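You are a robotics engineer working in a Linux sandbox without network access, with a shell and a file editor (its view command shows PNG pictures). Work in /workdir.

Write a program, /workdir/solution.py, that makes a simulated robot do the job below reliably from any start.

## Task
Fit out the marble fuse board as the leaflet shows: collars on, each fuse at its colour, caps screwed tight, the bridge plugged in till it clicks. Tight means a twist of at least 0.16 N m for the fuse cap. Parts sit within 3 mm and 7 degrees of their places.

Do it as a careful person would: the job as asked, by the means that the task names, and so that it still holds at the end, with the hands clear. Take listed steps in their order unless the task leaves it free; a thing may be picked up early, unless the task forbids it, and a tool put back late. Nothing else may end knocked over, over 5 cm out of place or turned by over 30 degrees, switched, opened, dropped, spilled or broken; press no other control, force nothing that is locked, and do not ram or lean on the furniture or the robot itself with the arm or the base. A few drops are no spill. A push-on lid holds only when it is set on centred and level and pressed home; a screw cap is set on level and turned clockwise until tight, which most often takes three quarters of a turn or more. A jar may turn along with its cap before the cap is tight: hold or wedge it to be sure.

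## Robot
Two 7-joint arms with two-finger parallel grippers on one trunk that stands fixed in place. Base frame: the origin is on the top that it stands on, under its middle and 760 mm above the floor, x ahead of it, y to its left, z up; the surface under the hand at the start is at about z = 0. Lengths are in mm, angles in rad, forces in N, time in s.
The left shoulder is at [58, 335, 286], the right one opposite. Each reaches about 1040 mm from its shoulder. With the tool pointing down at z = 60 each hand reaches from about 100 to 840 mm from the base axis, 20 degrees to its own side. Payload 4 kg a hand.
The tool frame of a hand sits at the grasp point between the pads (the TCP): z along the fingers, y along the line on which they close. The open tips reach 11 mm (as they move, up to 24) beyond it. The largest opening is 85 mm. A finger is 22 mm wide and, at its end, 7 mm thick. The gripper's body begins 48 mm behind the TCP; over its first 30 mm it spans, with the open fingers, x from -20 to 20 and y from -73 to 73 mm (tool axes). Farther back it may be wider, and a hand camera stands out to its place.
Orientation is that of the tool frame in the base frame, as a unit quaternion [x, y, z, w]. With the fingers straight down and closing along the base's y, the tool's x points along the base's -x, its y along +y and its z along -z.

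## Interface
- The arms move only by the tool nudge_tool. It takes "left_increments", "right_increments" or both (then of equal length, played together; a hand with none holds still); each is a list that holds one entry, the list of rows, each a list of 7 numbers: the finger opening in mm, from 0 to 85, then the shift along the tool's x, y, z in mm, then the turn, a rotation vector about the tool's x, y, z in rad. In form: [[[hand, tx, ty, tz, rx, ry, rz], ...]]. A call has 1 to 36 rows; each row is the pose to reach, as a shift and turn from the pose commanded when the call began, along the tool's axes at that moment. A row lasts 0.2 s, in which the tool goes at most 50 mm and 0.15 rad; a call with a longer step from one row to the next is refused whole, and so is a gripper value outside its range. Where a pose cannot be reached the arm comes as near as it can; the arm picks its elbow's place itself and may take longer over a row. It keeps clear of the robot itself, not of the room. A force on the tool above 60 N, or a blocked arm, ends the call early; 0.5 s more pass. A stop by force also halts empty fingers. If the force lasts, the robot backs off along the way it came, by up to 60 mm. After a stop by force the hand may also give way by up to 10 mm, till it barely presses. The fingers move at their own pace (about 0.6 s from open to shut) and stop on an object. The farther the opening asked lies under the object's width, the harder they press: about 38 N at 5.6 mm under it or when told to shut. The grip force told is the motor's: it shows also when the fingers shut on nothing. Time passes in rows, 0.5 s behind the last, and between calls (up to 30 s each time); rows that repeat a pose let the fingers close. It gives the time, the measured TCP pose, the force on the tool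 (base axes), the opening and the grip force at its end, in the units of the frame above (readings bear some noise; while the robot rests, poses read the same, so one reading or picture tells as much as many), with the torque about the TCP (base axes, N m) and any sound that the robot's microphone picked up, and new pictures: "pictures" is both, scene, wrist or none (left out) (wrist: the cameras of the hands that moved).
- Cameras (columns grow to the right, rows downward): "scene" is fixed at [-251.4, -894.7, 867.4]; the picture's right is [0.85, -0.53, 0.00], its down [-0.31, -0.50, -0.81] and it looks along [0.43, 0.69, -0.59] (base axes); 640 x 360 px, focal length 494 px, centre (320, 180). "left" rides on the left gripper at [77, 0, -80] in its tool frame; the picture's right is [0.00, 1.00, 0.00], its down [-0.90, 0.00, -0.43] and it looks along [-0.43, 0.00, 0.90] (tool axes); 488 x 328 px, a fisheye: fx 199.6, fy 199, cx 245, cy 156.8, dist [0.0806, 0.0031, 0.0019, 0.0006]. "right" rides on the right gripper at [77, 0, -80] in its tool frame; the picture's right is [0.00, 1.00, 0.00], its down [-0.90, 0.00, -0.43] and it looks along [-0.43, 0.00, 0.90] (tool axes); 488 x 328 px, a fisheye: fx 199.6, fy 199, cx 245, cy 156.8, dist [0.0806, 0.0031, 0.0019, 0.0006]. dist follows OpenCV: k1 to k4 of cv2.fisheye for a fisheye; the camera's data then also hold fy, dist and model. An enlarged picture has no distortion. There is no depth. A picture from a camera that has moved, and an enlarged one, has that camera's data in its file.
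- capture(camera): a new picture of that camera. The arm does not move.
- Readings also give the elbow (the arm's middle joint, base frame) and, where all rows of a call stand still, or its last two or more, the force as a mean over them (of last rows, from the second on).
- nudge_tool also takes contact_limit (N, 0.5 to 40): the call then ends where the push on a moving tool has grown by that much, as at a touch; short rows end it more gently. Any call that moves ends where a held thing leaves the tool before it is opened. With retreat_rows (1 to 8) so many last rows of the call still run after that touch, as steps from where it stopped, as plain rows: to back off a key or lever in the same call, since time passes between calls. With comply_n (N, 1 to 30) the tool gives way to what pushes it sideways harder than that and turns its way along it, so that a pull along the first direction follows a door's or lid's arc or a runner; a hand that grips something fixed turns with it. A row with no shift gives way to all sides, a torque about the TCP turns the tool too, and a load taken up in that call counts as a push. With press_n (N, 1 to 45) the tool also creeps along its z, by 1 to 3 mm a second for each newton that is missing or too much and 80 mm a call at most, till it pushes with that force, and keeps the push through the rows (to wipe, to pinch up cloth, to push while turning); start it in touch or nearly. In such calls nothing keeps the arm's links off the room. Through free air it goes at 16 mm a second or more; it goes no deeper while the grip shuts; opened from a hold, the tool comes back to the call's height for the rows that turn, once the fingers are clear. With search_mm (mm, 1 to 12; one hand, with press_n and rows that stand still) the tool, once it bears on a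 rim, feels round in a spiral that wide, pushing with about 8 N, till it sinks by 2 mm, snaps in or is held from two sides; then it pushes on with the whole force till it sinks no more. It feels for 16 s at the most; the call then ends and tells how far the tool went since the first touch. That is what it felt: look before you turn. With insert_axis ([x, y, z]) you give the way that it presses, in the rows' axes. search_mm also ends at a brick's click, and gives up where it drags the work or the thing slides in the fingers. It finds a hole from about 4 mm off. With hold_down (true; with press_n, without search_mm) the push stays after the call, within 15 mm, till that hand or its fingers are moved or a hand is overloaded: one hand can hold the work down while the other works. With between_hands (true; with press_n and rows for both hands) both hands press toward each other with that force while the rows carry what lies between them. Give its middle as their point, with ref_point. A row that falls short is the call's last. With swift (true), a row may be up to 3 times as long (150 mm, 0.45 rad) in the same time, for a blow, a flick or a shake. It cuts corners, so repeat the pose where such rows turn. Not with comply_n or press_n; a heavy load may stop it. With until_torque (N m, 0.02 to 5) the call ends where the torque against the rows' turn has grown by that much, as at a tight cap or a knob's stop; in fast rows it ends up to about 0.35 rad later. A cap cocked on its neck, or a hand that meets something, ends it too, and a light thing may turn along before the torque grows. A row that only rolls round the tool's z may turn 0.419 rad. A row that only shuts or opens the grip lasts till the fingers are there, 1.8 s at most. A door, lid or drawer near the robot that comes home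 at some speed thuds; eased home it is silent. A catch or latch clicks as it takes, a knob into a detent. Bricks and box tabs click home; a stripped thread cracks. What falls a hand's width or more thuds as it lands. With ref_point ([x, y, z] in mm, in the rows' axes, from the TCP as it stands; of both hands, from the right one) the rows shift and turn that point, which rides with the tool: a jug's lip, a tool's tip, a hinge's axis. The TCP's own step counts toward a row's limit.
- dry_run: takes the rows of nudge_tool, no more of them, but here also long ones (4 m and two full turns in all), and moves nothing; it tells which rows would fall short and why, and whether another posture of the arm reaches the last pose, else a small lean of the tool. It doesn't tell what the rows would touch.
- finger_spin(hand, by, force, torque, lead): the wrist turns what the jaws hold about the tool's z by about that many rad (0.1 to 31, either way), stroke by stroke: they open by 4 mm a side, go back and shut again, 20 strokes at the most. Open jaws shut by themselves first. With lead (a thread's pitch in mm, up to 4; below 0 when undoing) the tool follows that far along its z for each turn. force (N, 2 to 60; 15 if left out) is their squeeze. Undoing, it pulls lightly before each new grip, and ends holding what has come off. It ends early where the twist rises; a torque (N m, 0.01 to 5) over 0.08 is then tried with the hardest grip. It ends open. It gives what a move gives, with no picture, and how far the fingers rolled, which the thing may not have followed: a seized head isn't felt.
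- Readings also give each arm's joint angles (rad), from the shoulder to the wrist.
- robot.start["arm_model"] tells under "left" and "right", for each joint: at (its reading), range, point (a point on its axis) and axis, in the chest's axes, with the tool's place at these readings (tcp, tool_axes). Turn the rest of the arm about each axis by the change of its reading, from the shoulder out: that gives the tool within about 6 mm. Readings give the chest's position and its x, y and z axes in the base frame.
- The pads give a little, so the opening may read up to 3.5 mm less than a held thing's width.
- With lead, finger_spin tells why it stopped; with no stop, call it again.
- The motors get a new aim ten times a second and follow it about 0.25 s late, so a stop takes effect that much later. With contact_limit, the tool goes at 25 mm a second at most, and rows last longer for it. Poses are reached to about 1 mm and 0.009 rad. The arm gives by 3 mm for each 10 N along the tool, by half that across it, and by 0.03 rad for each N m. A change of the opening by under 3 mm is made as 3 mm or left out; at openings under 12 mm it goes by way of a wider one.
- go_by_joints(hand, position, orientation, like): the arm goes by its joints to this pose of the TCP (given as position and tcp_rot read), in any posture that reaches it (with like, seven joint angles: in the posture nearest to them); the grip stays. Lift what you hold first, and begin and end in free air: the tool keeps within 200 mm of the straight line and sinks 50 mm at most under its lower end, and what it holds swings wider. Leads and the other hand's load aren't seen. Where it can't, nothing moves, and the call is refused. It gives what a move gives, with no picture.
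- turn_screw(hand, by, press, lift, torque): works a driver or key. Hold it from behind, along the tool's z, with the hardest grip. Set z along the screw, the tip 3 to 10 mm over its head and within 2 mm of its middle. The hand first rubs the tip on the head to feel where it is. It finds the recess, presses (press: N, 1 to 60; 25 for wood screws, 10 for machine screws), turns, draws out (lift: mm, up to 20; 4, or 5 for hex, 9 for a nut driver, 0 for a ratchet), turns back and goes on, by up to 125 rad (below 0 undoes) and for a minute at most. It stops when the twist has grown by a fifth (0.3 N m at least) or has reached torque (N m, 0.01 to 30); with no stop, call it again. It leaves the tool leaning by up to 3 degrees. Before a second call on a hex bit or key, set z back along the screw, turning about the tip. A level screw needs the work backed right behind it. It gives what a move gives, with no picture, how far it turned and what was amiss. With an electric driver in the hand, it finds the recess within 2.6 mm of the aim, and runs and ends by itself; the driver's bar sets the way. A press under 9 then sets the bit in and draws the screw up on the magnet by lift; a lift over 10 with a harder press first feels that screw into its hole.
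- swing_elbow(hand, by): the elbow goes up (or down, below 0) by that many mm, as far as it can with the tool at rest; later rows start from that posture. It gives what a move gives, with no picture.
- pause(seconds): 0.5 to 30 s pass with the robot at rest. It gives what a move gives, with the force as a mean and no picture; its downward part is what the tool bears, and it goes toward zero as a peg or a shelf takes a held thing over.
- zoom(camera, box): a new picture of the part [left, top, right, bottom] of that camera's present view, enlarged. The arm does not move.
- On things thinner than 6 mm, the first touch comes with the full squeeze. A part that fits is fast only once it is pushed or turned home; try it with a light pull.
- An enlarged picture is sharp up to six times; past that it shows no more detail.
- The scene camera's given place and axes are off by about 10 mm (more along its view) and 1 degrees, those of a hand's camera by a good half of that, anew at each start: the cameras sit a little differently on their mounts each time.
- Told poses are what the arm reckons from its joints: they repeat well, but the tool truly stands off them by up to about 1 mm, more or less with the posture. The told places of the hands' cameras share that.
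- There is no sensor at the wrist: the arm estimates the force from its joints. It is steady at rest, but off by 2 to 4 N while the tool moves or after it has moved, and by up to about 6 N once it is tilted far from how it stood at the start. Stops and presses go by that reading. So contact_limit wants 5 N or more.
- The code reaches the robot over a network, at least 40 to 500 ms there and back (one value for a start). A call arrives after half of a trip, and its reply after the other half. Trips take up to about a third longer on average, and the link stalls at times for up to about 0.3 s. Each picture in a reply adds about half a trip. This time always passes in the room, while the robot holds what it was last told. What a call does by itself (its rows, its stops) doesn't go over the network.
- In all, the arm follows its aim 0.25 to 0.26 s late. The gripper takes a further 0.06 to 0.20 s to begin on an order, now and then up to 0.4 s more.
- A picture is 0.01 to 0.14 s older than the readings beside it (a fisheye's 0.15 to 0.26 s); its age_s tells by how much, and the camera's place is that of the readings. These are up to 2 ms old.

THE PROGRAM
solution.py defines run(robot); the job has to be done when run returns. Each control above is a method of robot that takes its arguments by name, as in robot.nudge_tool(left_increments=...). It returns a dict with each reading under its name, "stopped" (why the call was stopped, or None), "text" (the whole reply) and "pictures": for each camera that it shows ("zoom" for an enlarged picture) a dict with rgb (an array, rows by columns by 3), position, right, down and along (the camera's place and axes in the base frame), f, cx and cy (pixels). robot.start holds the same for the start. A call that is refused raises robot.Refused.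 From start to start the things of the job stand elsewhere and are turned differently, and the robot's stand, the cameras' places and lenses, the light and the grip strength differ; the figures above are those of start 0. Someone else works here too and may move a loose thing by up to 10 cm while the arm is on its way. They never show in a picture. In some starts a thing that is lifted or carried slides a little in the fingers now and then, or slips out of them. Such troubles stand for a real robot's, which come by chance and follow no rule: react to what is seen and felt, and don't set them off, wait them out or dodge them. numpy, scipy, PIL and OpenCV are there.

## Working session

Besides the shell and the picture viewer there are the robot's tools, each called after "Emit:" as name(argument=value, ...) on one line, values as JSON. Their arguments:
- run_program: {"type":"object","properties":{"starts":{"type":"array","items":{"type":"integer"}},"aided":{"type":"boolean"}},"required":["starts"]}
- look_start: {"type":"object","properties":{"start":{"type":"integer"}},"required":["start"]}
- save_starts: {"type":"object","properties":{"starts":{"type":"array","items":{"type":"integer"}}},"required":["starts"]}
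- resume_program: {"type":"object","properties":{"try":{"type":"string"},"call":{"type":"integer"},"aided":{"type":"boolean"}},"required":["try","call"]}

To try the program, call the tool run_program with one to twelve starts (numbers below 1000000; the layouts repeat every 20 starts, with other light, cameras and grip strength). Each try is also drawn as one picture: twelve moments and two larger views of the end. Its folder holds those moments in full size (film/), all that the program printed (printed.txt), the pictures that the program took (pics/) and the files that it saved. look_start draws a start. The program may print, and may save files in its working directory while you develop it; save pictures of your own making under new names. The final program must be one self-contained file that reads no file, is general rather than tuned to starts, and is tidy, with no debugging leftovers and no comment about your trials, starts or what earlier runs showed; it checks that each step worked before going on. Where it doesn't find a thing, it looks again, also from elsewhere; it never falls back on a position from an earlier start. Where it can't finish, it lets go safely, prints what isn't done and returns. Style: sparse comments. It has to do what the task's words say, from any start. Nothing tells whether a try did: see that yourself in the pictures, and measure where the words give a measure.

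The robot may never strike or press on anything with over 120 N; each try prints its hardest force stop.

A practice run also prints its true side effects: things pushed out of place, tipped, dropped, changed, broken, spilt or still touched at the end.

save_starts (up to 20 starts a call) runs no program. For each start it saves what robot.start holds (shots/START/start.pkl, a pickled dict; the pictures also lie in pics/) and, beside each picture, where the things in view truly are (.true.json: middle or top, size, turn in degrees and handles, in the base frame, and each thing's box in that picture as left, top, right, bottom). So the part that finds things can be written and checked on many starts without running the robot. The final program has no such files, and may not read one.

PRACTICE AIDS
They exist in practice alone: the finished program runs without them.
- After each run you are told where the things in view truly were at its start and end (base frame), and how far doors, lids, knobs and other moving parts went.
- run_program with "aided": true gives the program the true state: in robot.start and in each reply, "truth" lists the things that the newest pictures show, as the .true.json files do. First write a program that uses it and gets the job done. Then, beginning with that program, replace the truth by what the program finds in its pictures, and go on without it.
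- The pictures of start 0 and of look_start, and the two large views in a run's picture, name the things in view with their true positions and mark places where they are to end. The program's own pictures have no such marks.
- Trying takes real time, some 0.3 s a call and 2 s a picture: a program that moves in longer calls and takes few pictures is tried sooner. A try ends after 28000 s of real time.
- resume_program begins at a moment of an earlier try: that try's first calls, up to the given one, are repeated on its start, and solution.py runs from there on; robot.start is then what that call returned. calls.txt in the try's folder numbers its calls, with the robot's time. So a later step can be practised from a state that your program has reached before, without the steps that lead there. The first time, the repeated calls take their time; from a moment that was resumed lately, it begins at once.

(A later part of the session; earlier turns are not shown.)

View /workdir/pics/m.png

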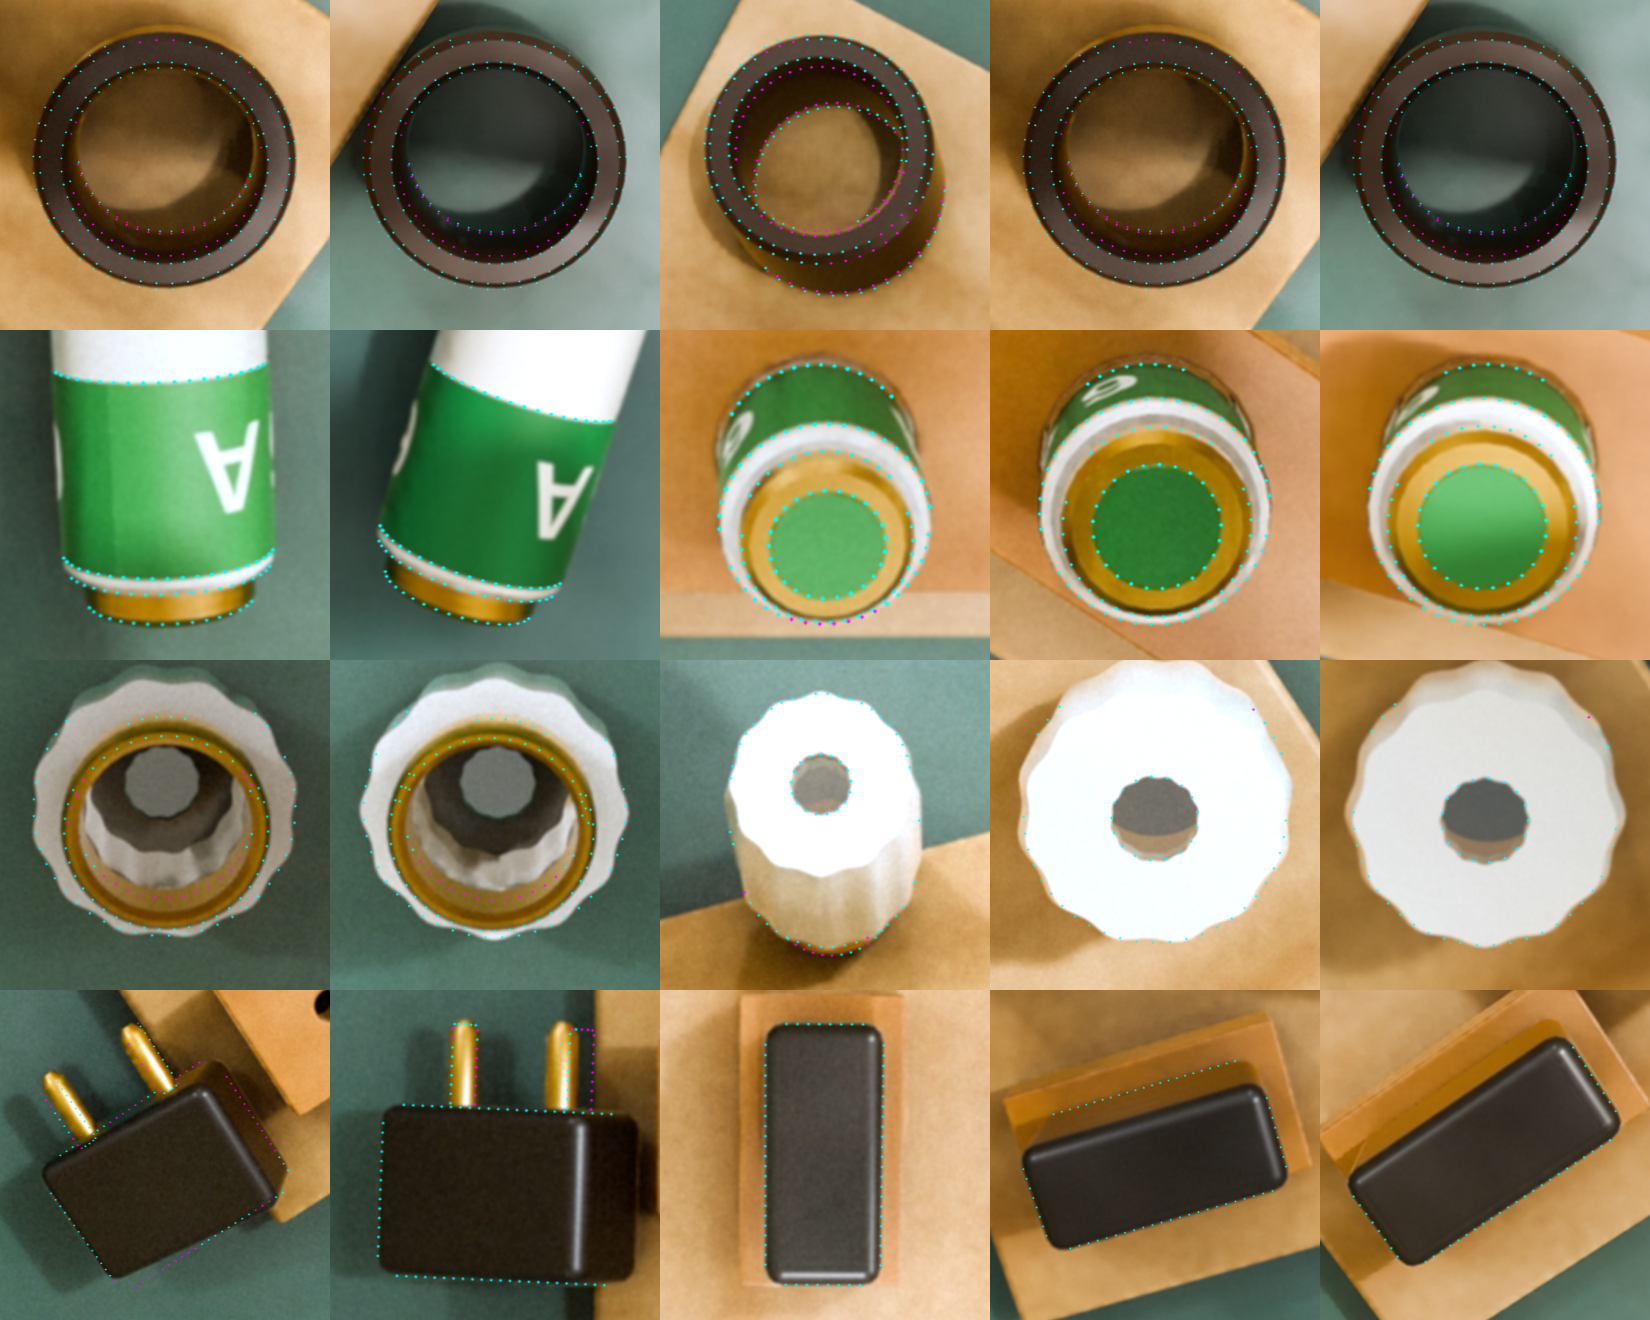

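```bash
cd /workdir; ls -la . src dev runs; wc -l src/*; cat src/a_head.py src/b_solid.py src/b_things.py
```

```text
.:
total 56
drwxr-xr-x  8 agent agent  4096 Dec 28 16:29 .
drwxr-xr-x 22 root  root   4096 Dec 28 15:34 ..
drwxr-xr-x  2 agent agent  4096 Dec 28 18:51 dev
drwxr-xr-x  2 agent agent  4096 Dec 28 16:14 pics
drwxr-xr-x 22 agent agent  4096 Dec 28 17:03 runs
drwxr-xr-x 25 agent agent  4096 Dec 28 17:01 shots
-rw-r--r--  1 agent agent 18594 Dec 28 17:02 solution.py
drwxr-xr-x  2 agent agent  4096 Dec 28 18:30 src
drwxr-xr-x  3 agent agent  4096 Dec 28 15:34 start0
-rw-r--r--  1 agent agent   609 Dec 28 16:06 summ.py

dev:
total 184
drwxr-xr-x 2 agent agent  4096 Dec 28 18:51 .
drwxr-xr-x 8 agent agent  4096 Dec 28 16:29 ..
-rw-r--r-- 1 agent agent 11870 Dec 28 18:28 cal.pkl
-rw-r--r-- 1 agent agent 40400 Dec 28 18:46 cases_far.pkl
-rw-r--r-- 1 agent agent 23174 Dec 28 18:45 cases_near.pkl
-rw-r--r-- 1 agent agent  1805 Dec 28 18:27 dims.py
-rw-r--r-- 1 agent agent  2559 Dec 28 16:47 exp_data.py
-rw-r--r-- 1 agent agent  5196 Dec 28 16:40 exp_lib.py
-rw-r--r-- 1 agent agent  8191 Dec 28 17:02 exp_phys.py
-rw-r--r-- 1 agent agent  1048 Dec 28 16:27 kin0.py
-rw-r--r-- 1 agent agent  3435 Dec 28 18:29 learn.py
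-rw-r--r-- 1 agent agent  3348 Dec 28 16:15 lib0.py
-rw-r--r-- 1 agent agent  3305 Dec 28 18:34 load.py
-rw-r--r-- 1 agent agent   703 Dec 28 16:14 mont.py
-rw-r--r-- 1 agent agent   738 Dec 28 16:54 sc.py
-rw-r--r-- 1 agent agent  1167 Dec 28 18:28 t_board.py
-rw-r--r-- 1 agent agent   429 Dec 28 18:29 t_cls.py
-rw-r--r-- 1 agent agent   959 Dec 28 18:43 t_dbg.py
-rw-r--r-- 1 agent agent  1400 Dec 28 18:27 t_dims.py
-rw-r--r-- 1 agent agent  2626 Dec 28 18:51 t_dims2.py
-rw-r--r-- 1 agent agent  1510 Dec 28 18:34 t_find.py
-rw-r--r-- 1 agent agent   838 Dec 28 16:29 t_ik.py
-rw-r--r-- 1 agent agent  1888 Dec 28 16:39 t_ik2.py
-rw-r--r-- 1 agent agent  1247 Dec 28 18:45 t_near.py
-rw-r--r-- 1 agent agent   885 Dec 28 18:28 t_parts.py
-rw-r--r-- 1 agent agent  2731 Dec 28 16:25 tri.py
-rw-r--r-- 1 agent agent   255 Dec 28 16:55 v1.py
-rw-r--r-- 1 agent agent   365 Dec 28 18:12 v2.py

runs:
total 88
drwxr-xr-x 22 agent agent 4096 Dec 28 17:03 .
drwxr-xr-x  8 agent agent 4096 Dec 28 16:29 ..
drwxr-xr-x  3 agent agent 4096 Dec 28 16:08 002_start2
drwxr-xr-x  4 agent agent 4096 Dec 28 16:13 003_start2
drwxr-xr-x  4 agent agent 4096 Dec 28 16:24 004_start2
drwxr-xr-x  4 agent agent 4096 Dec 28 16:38 005_start3
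drwxr-xr-x  4 agent agent 4096 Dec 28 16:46 006_start22
drwxr-xr-x  4 agent agent 4096 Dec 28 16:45 006_start26
drwxr-xr-x  4 agent agent 4096 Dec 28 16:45 006_start32
drwxr-xr-x  4 agent agent 4096 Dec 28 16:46 006_start38
drwxr-xr-x  4 agent agent 4096 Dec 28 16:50 007_start23
drwxr-xr-x  4 agent agent 4096 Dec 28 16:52 007_start24
drwxr-xr-x  4 agent agent 4096 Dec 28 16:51 007_start25
drwxr-xr-x  4 agent agent 4096 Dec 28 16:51 007_start28
drwxr-xr-x  4 agent agent 4096 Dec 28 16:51 007_start29
drwxr-xr-x  4 agent agent 4096 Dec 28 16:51 007_start30
drwxr-xr-x  4 agent agent 4096 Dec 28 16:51 007_start33
drwxr-xr-x  4 agent agent 4096 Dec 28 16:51 007_start39
drwxr-xr-x  4 agent agent 4096 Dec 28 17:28 009_start15
drwxr-xr-x  4 agent agent 4096 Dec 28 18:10 009_start35
drwxr-xr-x  4 agent agent 4096 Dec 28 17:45 009_start55
drwxr-xr-x  4 agent agent 4096 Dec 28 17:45 009_start75

src:
total 60
drwxr-xr-x 2 agent agent  4096 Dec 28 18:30 .
drwxr-xr-x 8 agent agent  4096 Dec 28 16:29 ..
-rw-r--r-- 1 agent agent  1276 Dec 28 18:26 a_head.py
-rw-r--r-- 1 agent agent  1746 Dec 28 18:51 b_colours.py
-rw-r--r-- 1 agent agent  6190 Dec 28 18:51 b_solid.py
-rw-r--r-- 1 agent agent  3101 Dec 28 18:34 b_things.py
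-rw-r--r-- 1 agent agent 13471 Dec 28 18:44 c_find.py
-rw-r--r-- 1 agent agent 10421 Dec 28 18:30 c_see.py
-rw-r--r-- 1 agent agent  3843 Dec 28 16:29 d_arm.py
   53 src/a_head.py
   35 src/b_colours.py
  117 src/b_solid.py
   61 src/b_things.py
  257 src/c_find.py
  204 src/c_see.py
   69 src/d_arm.py
  796 total
"""Fits out the marble fuse board: collars, fuses, caps, bridge.

Every thing is found by fitting a small solid model to pictures of the hand cameras.
Lengths are in mm and angles in rad; a pose is a 4 x 4 matrix.
"""
import functools
import itertools

import cv2
import numpy as np
from scipy import ndimage
from scipy.spatial.transform import Rotation

HANDS = ('left', 'right')
OTHER = {'left': 'right', 'right': 'left'}
X, Y, Z = np.eye(3)


def shift(x=0.0, y=0.0, z=0.0):
    pose = np.eye(4)
    pose[:3, 3] = x, y, z
    return pose


def turn(vector):
    pose = np.eye(4)
    pose[:3, :3] = Rotation.from_rotvec(vector).as_matrix()
    return pose


def rotvec(pose):
    return Rotation.from_matrix(pose[..., :3, :3]).as_rotvec()


def apply(pose, points):
    return points @ np.swapaxes(pose[..., :3, :3], -1, -2) + (pose[..., None, :3, 3] if pose.ndim > 2 else pose[:3, 3])


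def unit(v):
    return v / (np.linalg.norm(v, axis=-1, keepdims=True) + 1e-12)


def wrap(angle):
    return (angle + np.pi) % (2 * np.pi) - np.pi


def downward(yaw, lean=0.0):
    """Tool pointing down; a positive lean raises the side that carries the camera."""
    return turn(Z * yaw) @ np.diag([-1.0, 1.0, -1.0, 1.0]) @ turn(Y * lean)


inv = np.linalg.inv
norm = np.linalg.norm


# ---------------------------------------------------------------- solid models

STUFFS = 12
OTHER_STUFF, WHITE, BRASS, DARK, GREEN, RED, BLUE, WOOD, TABLE, GLASS, GLOSS, SHEEN = range(STUFFS)


def box(stuff, x, y, z, bevel=0.0):
    return 'box', (x[0], y[0], z[0], x[1], y[1], z[1], bevel, stuff)


def tube(stuff, z, radius, bore=0.0, at=(0.0, 0.0)):
    low, high = radius if isinstance(radius, tuple) else (radius, radius)
    return 'tube', (*at, *z, low, high, bore, stuff)


class Solid:
    """Boxes and upright, possibly tapered or hollow cylinders, each of one stuff."""

    def __init__(self, *pieces, pitch=2.0):
        self.boxes = np.array([p for kind, p in pieces if kind == 'box'], float).reshape(-1, 8)
        self.tubes = np.array([p for kind, p in pieces if kind == 'tube'], float).reshape(-1, 8)
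        self.stuff = np.r_[self.boxes[:, 7], self.tubes[:, 7]].astype(int)
        self.pitch = pitch
        edges = [e for b in self.boxes for e in self.box_edges(b)] + [e for t in self.tubes for e in self.rims(t)]
        self.edges = np.concatenate(edges)
        self.low, self.high = self.edges[:, :3].min(0), self.edges[:, :3].max(0)
        self.middle = (self.low + self.high) / 2
        self.radius = norm(self.edges[:, :3] - self.middle, axis=1).max()

    def spread(self, length):
        count = int(np.clip(length / self.pitch, 1, 48))
        return (np.arange(count) + 0.5) / count

    def box_edges(self, b):
        """Rows of place, direction, the way in to the centre of the bevel, and its radius."""
        for k, i, j in ((0, 1, 2), (1, 2, 0), (2, 0, 1)):
            s = self.spread(b[k + 3] - b[k] - 2 * b[6])
            for high_i, high_j in itertools.product((0, 1), repeat=2):
                rows = np.zeros((len(s), 10))
                rows[:, k] = b[k] + b[6] + s * (b[k + 3] - b[k] - 2 * b[6])
                rows[:, [i, j, 3 + k, 9]] = b[i + 3 * high_i], b[j + 3 * high_j], 1, b[6]
                rows[:, [6 + i, 6 + j]] = b[6] * (1 - 2 * high_i), b[6] * (1 - 2 * high_j)
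                yield rows

    def rims(self, t):
        for z, r in ((t[2], t[4]), (t[3], t[5]), (t[2], t[6]), (t[3], t[6])):
            if r > 0:
                a = 2 * np.pi * self.spread(max(2 * np.pi * r, 12 * self.pitch))
                rows = np.zeros((len(a), 10))
                rows[:, :5] = np.c_[t[0] + r * np.cos(a), t[1] + r * np.sin(a), 0 * a + z, -np.sin(a), np.cos(a)]
                yield rows

    def outline(self, eye):
        """All edges, with the flanks of the cylinders as they are seen from the eye."""
        rows = [self.edges]
        for x, y, z0, z1, r0, r1, _, _ in self.tubes[self.tubes[:, 3] - self.tubes[:, 2] > 1.5]:
            to = eye - (x, y, z0)
            cosine = (r0 + (r1 - r0) * to[2] / (z1 - z0)) / (norm(to[:2]) + 1e-9)
            s = self.spread(z1 - z0)[:, None]
            for sign in (1, -1) if abs(cosine) < 1 else ():
                a = np.arctan2(to[1], to[0]) + sign * np.arccos(cosine)
                low, high = (np.array([x + r * np.cos(a), y + r * np.sin(a), z]) for r, z in ((r0, z0), (r1, z1)))
                rows.append(np.c_[low + s * (high - low), 0 * s + unit(high - low), np.zeros((len(s), 4))])
        return np.concatenate(rows)

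    def cast(self, eye, rays):
        """Distance to the first hit, and its stuff, for each ray."""
        rays = np.where(np.abs(rays) < 1e-7, 1e-7, rays).astype(np.float32)
        dx, dy, dz = rays.T[:, :, None]
        near = ((self.boxes[:, :3] - eye).astype(np.float32)[None] / rays[:, None]).T
        far = ((self.boxes[:, 3:6] - eye).astype(np.float32)[None] / rays[:, None]).T
        enter, leave = np.minimum(near, far).max(0).T, np.maximum(near, far).min(0).T
        hits = [np.where((enter <= leave) & (enter > 0), enter, np.inf)]
        if len(self.tubes):
            x, y, z0, z1, r0, r1, bore, _ = (self.tubes - [*eye, eye[2], 0, 0, 0, 0]).T.astype(np.float32)
            slope = (r1 - r0) / (z1 - z0)
            best = np.full((len(rays), len(x)), np.inf, np.float32)
            for z, r in ((z0, r0), (z1, r1)):
                t = z / dz
                off = (t * dx - x) ** 2 + (t * dy - y) ** 2
                best = np.where((off <= r * r) & (off >= bore * bore) & (t > 0) & (t < best), t, best)
            for r, k, sign in ((r0 - slope * z0, slope, -1), (bore, 0 * slope, 1)):
                a = dx * dx + dy * dy - (k * dz) ** 2 + 1e-9
                b = dx * x + dy * y + k * r * dz
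                square = b * b - a * (x * x + y * y - r * r)
                t = (b + sign * np.sqrt(np.maximum(square, 0))) / a
                best = np.where((square > 0) & (t * dz >= z0) & (t * dz <= z1) & (t > 0) & (t < best), t, best)
            hits.append(best)
        hits = np.concatenate(hits, 1)
        far = hits.min(1)
        return far, np.where(np.isfinite(far), self.stuff[hits.argmin(1)], OTHER_STUFF)

    def distance(self, points):
        """Signed distance from the surface, with the bores filled."""
        best = np.full(points.shape[:-1], np.inf, np.float32)
        x, y, z = np.moveaxis(points, -1, 0)
        gaps = [(np.maximum(b[0] - x, x - b[3]), np.maximum(b[1] - y, y - b[4]), np.maximum(b[2] - z, z - b[5]))
                for b in self.boxes]
        gaps += [(np.hypot(x - t[0], y - t[1]) - max(t[4], t[5]), np.maximum(t[2] - z, z - t[3])) for t in self.tubes]
        for gap in gaps:
            gap = np.array(gap)
            best = np.minimum(best, norm(np.maximum(gap, 0), axis=0) + np.minimum(gap.max(0), 0))
        return best


def cast_all(things, eye, rays):
    """Like Solid.cast for pairs of solid and pose; also tells which of them was hit."""
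    far, stuff, which = np.full(len(rays), np.inf), np.zeros(len(rays), int), np.full(len(rays), -1)
    for k, (solid, pose) in enumerate(things):
        to = apply(pose, solid.middle) - eye
        near = np.flatnonzero(to @ to - np.maximum(rays @ to, 0) ** 2 < solid.radius ** 2 + 25)
        t, s = solid.cast(apply(inv(pose), eye), rays[near] @ pose[:3, :3])
        front = t < far[near]
        far[near[front]], stuff[near[front]], which[near[front]] = t[front], s[front], k
    return far, stuff, which


SOCKETS = {'green': (-68.0, -14.0), 'red': (0.0, -14.0), 'blue': (68.0, -14.0)}
PAINT = {'green': GREEN, 'red': RED, 'blue': BLUE}
PLUG = (66.0, 49.0)


def board_model():
    pieces = [box(WHITE, (-107, 107), (-75, 75), (0, 20), bevel=3),
              box(WHITE, (-93, 6), (39, 59), (20, 33)),
              box(WHITE, (PLUG[0] - 23, PLUG[0] + 23), (PLUG[1] - 12, PLUG[1] + 12), (20, 38))]
    pieces += [tube(BRASS, (33, 35.4), 3.4, at=(x, 49)) for x in range(-80, 0, 18)]
    pieces += [tube(DARK, (38, 38.1), 2.7, at=(PLUG[0] + x, PLUG[1])) for x in (-9.5, 9.5)]
    for colour, (x, y) in SOCKETS.items():
        pieces += [box(PAINT[colour], (x - 28.9, x + 28.9), (-70, -46), (20, 20.2)),
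                   box(WHITE, (x - 27.8, x + 27.8), (y - 27.8, y + 27.8), (20, 25.5)),
                   tube(WHITE, (25.5, 36), 26, at=(x, y)),
                   tube(BRASS, (36, 58.3), 17.3, bore=15.6, at=(x, y)),
                   tube(OTHER_STUFF, (36, 54), 15.5, at=(x, y))]
    return Solid(*pieces, pitch=3.0)


def fuse_model(paint):
    return Solid(tube(BRASS, (0, 6), 4), tube(WHITE, (6, 12), (6, 11)), tube(WHITE, (12, 27), 11),
                 tube(paint, (27, 45), 11), tube(WHITE, (45, 47), 11), tube(BRASS, (47, 50), 8.5),
                 tube(paint, (50, 50.1), 6), pitch=1.5)


BOARD = board_model()
PLATE = box(WOOD, (-75, 75), (-115, 115), (0, 10))
PLATES = (Solid(PLATE, box(WOOD, (25, 55), (-110, 110), (10, 32)), pitch=4.0),
          Solid(PLATE, box(WOOD, (28, 52), (-100, -50), (10, 26)), pitch=3.0))
MODELS = {
    'collar': Solid(tube(DARK, (0, 18), 25, bore=19)),
    'cap': Solid(tube(BRASS, (0, 12), 15.5, bore=13), tube(WHITE, (12, 32), 18.6, bore=12),
                 tube(WHITE, (32, 36), (18.6, 17.5)), tube(GLASS, (36, 36.05), 5.7)),
    'bridge': Solid(box(DARK, (-20, 20), (-9, 9), (14, 42), bevel=2.5),
                    *[tube(BRASS, (1, 14), 2.5, at=(x, 0)) for x in (-9.5, 9.5)], pitch=1.5),
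    **{colour + ' fuse': fuse_model(paint) for colour, paint in PAINT.items()},
}
KEY_STUFF = {'collar': DARK, 'bridge': DARK, 'cap': WHITE, **{c + ' fuse': paint for c, paint in PAINT.items()}}
ARM_BASE = Solid(tube(OTHER_STUFF, (0, 290), 56), pitch=12.0)


def tip_reach(opening):
    """How far the finger tips stand out beyond the TCP; the fingers swing on links."""
    return np.sqrt(57.15 ** 2 - (opening / 2 - 4.9) ** 2) - 32.04


@functools.lru_cache(maxsize=None)
def hand_model(opening):
    half, tip = opening / 2, tip_reach(opening)
    pieces = [box(DARK, (-20, 20), (-40, 40), (-85, -48)), box(DARK, (-48, 42), (-42, 42), (-140, -72)),
              box(DARK, (-45, 85), (-45, 45), (-170, -135))]
    for side in (-1, 1):
        for x, y, z in ((11, (half, half + 7.5), (tip - 37.5, tip)),
                        (10, (half + 7.5, half + 12), (tip - 37.5, tip - 16)),
                        (15, (half + 1, half + 24), (tip - 50, tip - 33)),
                        (20, (min(half, 20), min(half + 42, 73)), (-85, tip - 48))):
            pieces.append(box(DARK, (-x, x), sorted(side * v for v in y), z))
    return Solid(*pieces, pitch=7.0)
```

```bash
cd /workdir; cat src/b_colours.py src/c_see.py src/d_arm.py
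```

```text
# Shades of each stuff, in hundredths of a natural log: weight; the mean lightness, redness and blueness;
# their spreads; and how redness goes with lightness, and blueness with both.
COLOURS = (
    (WHITE, 0.15, 495, 10, -20, 25, 7, 9, 0.0, 0.0, -1.2),
    (WHITE, 0.90, 538, 0, 0, 24, 4.5, 5.5, -0.09, 0.12, -0.5),
    (BRASS, 0.08, 385, 35, -146, 29, 13, 28, -0.12, -0.8, 0.0),
    (BRASS, 0.15, 440, 29, -176, 26, 7, 27, -0.08, 1.1, -1.1),
    (BRASS, 0.25, 495, 21, -72, 28, 6, 17, -0.14, 0.4, -2.5),
    (DARK, 0.30, 370, 40, -80, 32, 8, 27, -0.09, -0.4, -1.5),
    (DARK, 0.30, 350, 8, -12, 45, 14, 12, 0.0, 0.0, -0.5),
    (DARK, 0.60, 435, 16, -14, 36, 8, 8, -0.16, 0.1, -0.6),
    (GREEN, 0.15, 435, -75, -65, 35, 20, 16, 0.2, 0.2, 0.3),
    (GREEN, 0.55, 484, -58, -47, 28, 14, 9, 0.5, 0.14, 0.6),
    (RED, 0.25, 430, 115, -70, 35, 20, 26, -0.4, 0.45, -0.7),
    (RED, 0.40, 492, 80, -21, 25, 16, 11, -0.6, 0.15, -0.4),
    (BLUE, 0.15, 440, -60, 56, 35, 28, 13, 0.0, 0.0, -0.25),
    (BLUE, 0.50, 502, -42, 46, 25, 14, 10, 0.5, 0.0, -0.6),
    (WOOD, 0.15, 440, 35, -92, 30, 8, 25, -0.08, 0.1, -3.5),
    (WOOD, 1.20, 513, 21, -36, 25, 6, 10, -0.2, 0.27, -1.4),
    (TABLE, 1.30, 486, -24, -8, 24, 7, 5.5, 0.09, 0.08, 0.15),
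    (TABLE, 0.25, 435, -23, -13, 35, 8, 8, 0.0, 0.07, 0.0),
)
LOOKS = np.eye(STUFFS, dtype=np.float32)
LOOKS[OTHER_STUFF] = 0
LOOKS[BRASS, [WOOD, WHITE]] = 0.3
LOOKS[DARK, WHITE] = 0.2
LOOKS[WHITE, WOOD] = 0.2
LOOKS[[GREEN, RED, BLUE], DARK] = 0.25
LOOKS[GLASS] = 1 - LOOKS[WHITE]
LOOKS[GLOSS, [DARK, BRASS, WOOD, TABLE, WHITE]] = 1.0, 0.8, 0.6, 0.4, 0.3
LOOKS[SHEEN, [DARK, WHITE]] = 1.0, 0.8
LIGHTNESS = np.full(STUFFS, 0.5)
LIGHTNESS[[WHITE, DARK, GLASS, GLOSS, OTHER_STUFF]] = 1.0, 0.0, 0.3, 0.3, 0.7


# ---------------------------------------------------------------- seeing

FLAT = (10, 10, 0.4, 0.002, 0.002, 0.1)
ROUGHLY_FLAT = (10, 10, 8, 0.015, 0.015, 0.1)
SURE = 0.3


def colour_table():
    """For each colour, with the marble at 200, the chance of each stuff."""
    levels = np.log((np.arange(48) + 0.5) ** 2 / 8 + 12)
    r, g, b = (c.ravel() for c in np.meshgrid(levels, levels, levels, indexing='ij'))
    tone = np.c_[(r + g + b) / 3, r - g, b - g] * 100
    odds = np.zeros((len(tone), STUFFS))
    odds[:, OTHER_STUFF] = 2e-8
    for stuff, weight, light, red, blue, *spread, red_slope, blue_slope, blue_by_red in COLOURS:
        off = tone - (light, red, blue)
        off[:, 2] -= blue_slope * off[:, 0] + blue_by_red * off[:, 1]
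        off[:, 1] -= red_slope * off[:, 0]
        odds[:, stuff] += weight / np.prod(spread) * (1 + np.sum((off / spread) ** 2, 1) / 12) ** -7.5
    return (odds / odds.sum(1, keepdims=True)).astype(np.float32).reshape(48, 48, 48, STUFFS)


class Camera:
    """What is known of a hand's camera: its place on the tool and the colour that it gives to marble."""

    table = None

    def __init__(self, mount):
        self.told = self.mount = mount
        self.white = np.array([185.0, 172.0, 158.0])
        if Camera.table is None:
            Camera.table = colour_table()

    def chances(self, colours):
        cell = np.clip(np.sqrt(colours * (1600 / self.white)), 0, 47).astype(np.uint8)
        return self.table[cell[..., 0], cell[..., 1], cell[..., 2]]


class View:
    """An enlarged picture, with the hands that stood in it."""

    def __init__(self, picture, camera, tool, hands):
        self.rgb = cv2.GaussianBlur(picture['rgb'].astype(np.float32), (0, 0), 0.7)
        self.f, self.centre = picture['f'], np.array([picture['cx'], picture['cy']]) - 0.5
        self.size = np.array(self.rgb.shape[1::-1])
        self.camera, self.tool, self.hands = camera, tool, hands

    @property
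    def pose(self):
        return self.tool @ self.camera.mount

    @property
    def eye(self):
        return self.pose[:3, 3]

    def project(self, points):
        local = apply(inv(self.pose), points)
        return local[..., :2] / np.maximum(local[..., 2:], 1e-3) * self.f + self.centre

    def rays(self, pixels):
        return unit(np.c_[(pixels - self.centre) / self.f, np.ones(len(pixels))]) @ self.pose[:3, :3].T

    def shows(self, pixels, margin=3):
        return np.all((pixels > margin) & (pixels < self.size - 1 - margin), -1)

    def colours(self, pixels):
        flat = np.clip(pixels, -9, 9999).reshape(-1, 2).astype(np.float32)
        rows = np.resize(flat, (len(flat) // 1024 + 1, 1024, 2))
        found = cv2.remap(self.rgb, rows, None, cv2.INTER_LINEAR, borderMode=cv2.BORDER_REPLICATE)
        return found.reshape(-1, 3)[:len(flat)].reshape(*pixels.shape[:-1], 3)

    def chances(self, pixels):
        return self.camera.chances(self.colours(pixels))

    def surface(self, solid, pose, others, count=22):
        """Pixels on a grid at which the solid shows, their stuff, and which share of it they are."""
        pixels = self.project(apply(pose, solid.edges[:, :3]))
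        low, high = np.clip([pixels.min(0), pixels.max(0)], -self.size, 2 * self.size)
        grid = np.stack(np.meshgrid(*np.linspace(low, high, count).T), -1).reshape(-1, 2)
        far, stuff, _ = cast_all([(solid, pose)], self.eye, self.rays(grid))
        grid, stuff, far = (a[np.isfinite(far)] for a in (grid, stuff, far))
        seen = self.shows(grid) & (cast_all([*others, *self.hands], self.eye, self.rays(grid))[0] > far - 3)
        return grid[seen], stuff[seen], seen.sum() / max(len(seen), 1)

    def likeness(self, solid, pose, others, count=22):
        """How well the colours agree with the solid at that pose, from 0 to 1."""
        pixels, stuff, _ = self.surface(solid, pose, others, count)
        match = np.sum(self.chances(pixels) * LOOKS[stuff], 1)
        kinds = [(np.sqrt(np.sum(stuff == s)), match[stuff == s].mean()) for s in set(stuff) - {OTHER_STUFF}]
        return sum(n * m for n, m in kinds) / (sum(n for n, _ in kinds) + 0.5)


class Edges:
    """The edges of a solid that a view should show, each with the steps in colour found across it."""

    def __init__(self, view, solid, pose, others, reach):
        self.view = view
        eye = apply(inv(pose), view.eye)
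        rows = solid.outline(eye)
        rows = rows[view.shows(view.project(apply(pose, rows[:, :3])))]
        sight = rows[:, :3] - eye
        depth = norm(sight, axis=1)
        across = unit(np.cross(rows[:, 3:6], sight))
        (far_a, a), (far_b, b) = (solid.cast(eye, unit(sight + s * across)) for s in (-0.12, 0.12))
        gap_a, gap_b = np.minimum(far_a - depth, 99), np.minimum(far_b - depth, 99)
        step = np.abs(gap_a - gap_b) > 2.5
        keep = (np.abs(np.minimum(gap_a, gap_b)) < 0.9) & (step | (a != b) & (rows[:, 9] == 0))
        keep &= (a != OTHER_STUFF) | (b != OTHER_STUFF)
        keep &= norm(np.cross(rows[:, 3:6], unit(sight)), axis=1) > 0.3
        for side in (-1.5, 1.5):
            rays = unit(sight[keep] + side * across[keep]) @ pose[:3, :3].T
            keep[keep] = cast_all([*others, *view.hands], view.eye, rays)[0] > depth[keep] - 4
        outward = across * np.where(gap_a < gap_b, 1, -1)[:, None]
        self.points = (rows[:, :3] + rows[:, 6:9] + rows[:, 9:] * outward)[keep]
        self.count = len(self.points)
        if not self.count:
            return
        world = apply(pose, self.points)
        self.start = view.project(world)
        along = unit(view.project(world + 0.1 * rows[keep, 3:6] @ pose[:3, :3].T) - self.start)
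        normal = along[:, ::-1] * (1, -1)
        side = np.sum((view.project(world + 0.1 * across[keep] @ pose[:3, :3].T) - self.start) * normal, 1)
        self.normal = normal * np.sign(side)[:, None]
        self.scale = view.f / np.median(depth[keep])
        self.search(along, a[keep], b[keep], reach)

    def search(self, along, a, b, reach):
        pace = max(0.8, reach * self.scale / 14, self.scale / 5)
        width = int(np.clip(1.0 * self.scale / pace, 2, 5))
        half = int(reach * self.scale / pace) + width + 3
        offsets = np.arange(-half, half + 1) * pace
        line = self.start[:, None] + offsets[:, None] * self.normal[:, None]
        colours = np.mean([self.view.colours(line + s * pace * along[:, None]) for s in (-1.5, 0, 1.5)], 0)
        slope = norm(np.gradient(colours, axis=1), axis=2)
        strength = slope / (slope + 3 + 0.03 * colours.mean(2))
        chances = self.view.camera.chances(colours)
        is_a, is_b = (np.sum(chances * LOOKS[s][:, None], 2) for s in (a, b))
        lead = is_a - is_b
        change = np.r_[-np.ones(width), 0, np.ones(width)] / -width
        change = ndimage.correlate1d(lead, change, axis=1, mode='nearest')
        change /= np.where((a == OTHER_STUFF) | (b == OTHER_STUFF), 0.8, 1.4)[:, None]
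        lighter = -np.gradient(colours.mean(2), axis=1) * 1.7 / (slope + 1e-6)
        change += 0.5 * lighter * np.clip(LIGHTNESS[a] - LIGHTNESS[b], -0.6, 0.6)[:, None]
        before, after = np.roll(slope, 1, 1), np.roll(slope, -1, 1)
        peak = (slope >= before) & (slope > after) & self.view.shows(line, 1)
        peak[:, [0, -1]] = False
        self.offsets = offsets + pace * np.clip((after - before) / (4 * slope - 2 * after - 2 * before + 1e-6), -1, 1)
        self.quality = peak * strength ** 2 * np.clip(0.2 + change, 0, 1)

    def match(self, pose, blur):
        """For each edge, how far off the matching step lies, in pixels, and the weight of that match."""
        now = np.sum((self.view.project(apply(pose, self.points)) - self.start) * self.normal, 1)
        off = self.offsets - now[:, None]
        share = self.quality * np.exp(-0.5 * (off / (blur * self.scale + 0.4)) ** 2)
        total = share.sum(1)
        return np.sum(share * off, 1) / (total + 1e-9), total / (total + 0.12)

    def slopes(self, pose, frame):
        """Change of each edge's offset with a shift and turn of the solid in that frame."""
        world = apply(pose, self.points)
        local = apply(inv(self.view.pose), world)
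        push = np.c_[self.normal, -np.sum(self.normal * local[:, :2], 1) / local[:, 2]] * self.view.f / local[:, 2:]
        push = push @ self.view.pose[:3, :3].T @ frame[:3, :3]
        return np.c_[push, np.cross(apply(inv(frame), world), push)]


def nudged(frame, step):
    return frame @ shift(*step[:3]) @ turn(step[3:]) @ inv(frame)


def fit(solid, pose, views, others, doubt, axes=None, reach=5.0, mount_doubt=None):
    """The pose, near the one given, at which the solid's edges lie on those in the views, and their support.

    doubt is how far off the given pose may be: along and about the axes, or else those of the base.
    With mount_doubt the place of the camera on the tool is fitted too.
    """
    frame = shift(*apply(pose, solid.middle))
    if axes is not None:
        frame[:3, :3] = axes[:3, :3]
    prior = 1 / np.r_[doubt, [] if mount_doubt is None else mount_doubt] ** 2
    camera, given, state = views[0].camera, pose, np.zeros(len(prior))
    mount, support = camera.mount, 0.0
    for span in [r for r in (reach, reach / 2, reach / 4) if r > 1.6] + [1.5]:
        sets = [e for e in (Edges(view, solid, pose, others, span) for view in views) if e.count > 5]
        if not sets:
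            return pose, 0.0
        for blur in span * np.array([0.6, 0.45, 0.35, 0.25, 0.2, 0.2]):
            matrix, pull, weights = np.diag(prior), -prior * state, []
            for edges in sets:
                off, weight = edges.match(pose, blur)
                slopes = edges.slopes(pose, shift(*state[:3] @ frame[:3, :3].T) @ frame)
                if mount_doubt is not None:
                    slopes = np.c_[slopes, -edges.slopes(pose, edges.view.pose)]
                weights.append(weight)
                weight = weight * min(1, 60 / edges.count) / ((0.1 + 0.5 * blur) * edges.scale + 0.3) ** 2
                matrix, pull = matrix + slopes.T * weight @ slopes, pull + slopes.T * weight @ off
            state = state + np.linalg.solve(matrix, pull)
            pose = nudged(frame, state[:6]) @ given
            if mount_doubt is not None:
                camera.mount = mount @ nudged(np.eye(4), state[6:])
            support = np.concatenate(weights).mean()
    return pose, support


# ---------------------------------------------------------------- kinematics

class Arm:
    def __init__(self, start, hand):
        model = start['arm_model'][hand]
        chest = shift(*start['chest position'])
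        chest[:3, :3] = np.array(start['chest axes']).T
        self.at = np.array(model['at'])
        self.range = np.array(model['range'])
        self.points = apply(chest, np.array(model['point']))
        self.axes = unit(np.array(model['axis']) @ chest[:3, :3].T)
        self.tool = shift(*model['tcp'])
        self.tool[:3, :3] = Rotation.from_matrix(np.array(model['tool_axes']).T).as_matrix()
        self.tool = chest @ self.tool
        self.shoulder = np.array([*self.points[0, :2], self.points[1, 2]])
        self.upper = norm(self.points[3] - self.points[1])
        self.fore = norm(self.points[5] - self.points[3])
        self.hand = norm(self.tool[:3, 3] - self.points[5])

    def forward(self, q):
        """Joint places, joint axes and tool poses for rows of joint angles."""
        frame = np.tile(np.eye(4), (len(q), 1, 1))
        points, axes = [], []
        for point, axis, by in zip(self.points, self.axes, (q - self.at).T):
            points.append(frame[:, :3, :3] @ point + frame[:, :3, 3])
            axes.append(frame[:, :3, :3] @ axis)
            k = np.cross(np.eye(3), axis)
            step = np.tile(np.eye(4), (len(q), 1, 1))
            step[:, :3, :3] += np.sin(by)[:, None, None] * k + (1 - np.cos(by))[:, None, None] * (k @ k)
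            step[:, :3, 3] = point - step[:, :3, :3] @ point
            frame = frame @ step
        return np.stack(points, 1), np.stack(axes, 1), frame @ self.tool

    def solve(self, poses, swivel, seed=None):
        """Joint angles with the elbow swung out of its highest place by swivel, and their room to the stops."""
        reach = poses[:, :3, 3] - self.hand * poses[:, :3, 2] - self.shoulder
        side = unit(np.cross(Z, reach))
        up = np.cross(unit(reach), side)
        normal = side * np.cos(swivel)[:, None] - up * np.sin(swivel)[:, None]
        q = self.guess(reach) if seed is None else seed.copy()
        for _ in range(22 if seed is None else 10):
            points, axes, tool = self.forward(q)
            error = np.c_[(poses[:, :3, 3] - tool[:, :3, 3]) / 300,
                          rotvec(poses[:, :3, :3] @ np.swapaxes(tool[:, :3, :3], 1, 2)),
                          np.sum(normal * (self.shoulder - points[:, 3]), 1) / 600]
            elbow = np.sum(np.cross(axes, points[:, 3:4] - points) * normal[:, None], 2) * (np.arange(7) < 3)
            jac = np.concatenate([np.cross(axes, tool[:, None, :3, 3] - points) / 300, axes, elbow[..., None] / 600], 2)
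            step = np.linalg.solve(jac @ np.swapaxes(jac, 1, 2) + 3e-4 * np.eye(7), jac @ error[..., None])[..., 0]
            q += step / np.maximum(1, np.abs(step).max(1, keepdims=True) / 0.6)
        if seed is None:
            flipped = np.abs(wrap(q[:, 4])) > 2.2
            q[flipped, 4:] = q[flipped, 4:] * [1, -1, 1] + [np.pi, 0, np.pi]
            q = wrap(q)
        room = np.minimum(q - self.range[:, 0], self.range[:, 1] - q)
        room[:, 3] *= 3
        return q, np.where(norm(error[:, :6], axis=1) < 0.01, room.min(1), -1.0)

    def guess(self, reach):
        far = np.clip(norm(reach, axis=1), 200, self.upper + self.fore - 5)
        bend = np.arccos((far ** 2 - self.upper ** 2 - self.fore ** 2) / (2 * self.upper * self.fore))
        rise = np.arctan2(self.fore * np.sin(bend), self.upper + self.fore * np.cos(bend))
        q = np.zeros((len(reach), 7))
        q[:, 0] = np.arctan2(reach[:, 1], reach[:, 0]) * np.sign(self.axes[0, 2])
        q[:, 1] = np.arctan2(norm(reach[:, :2], axis=1), reach[:, 2]) - rise
        q[:, 3] = bend
        q[:, 5] = np.clip(np.pi - q[:, 1] - bend, 0.5, 2.0)
        return q
```

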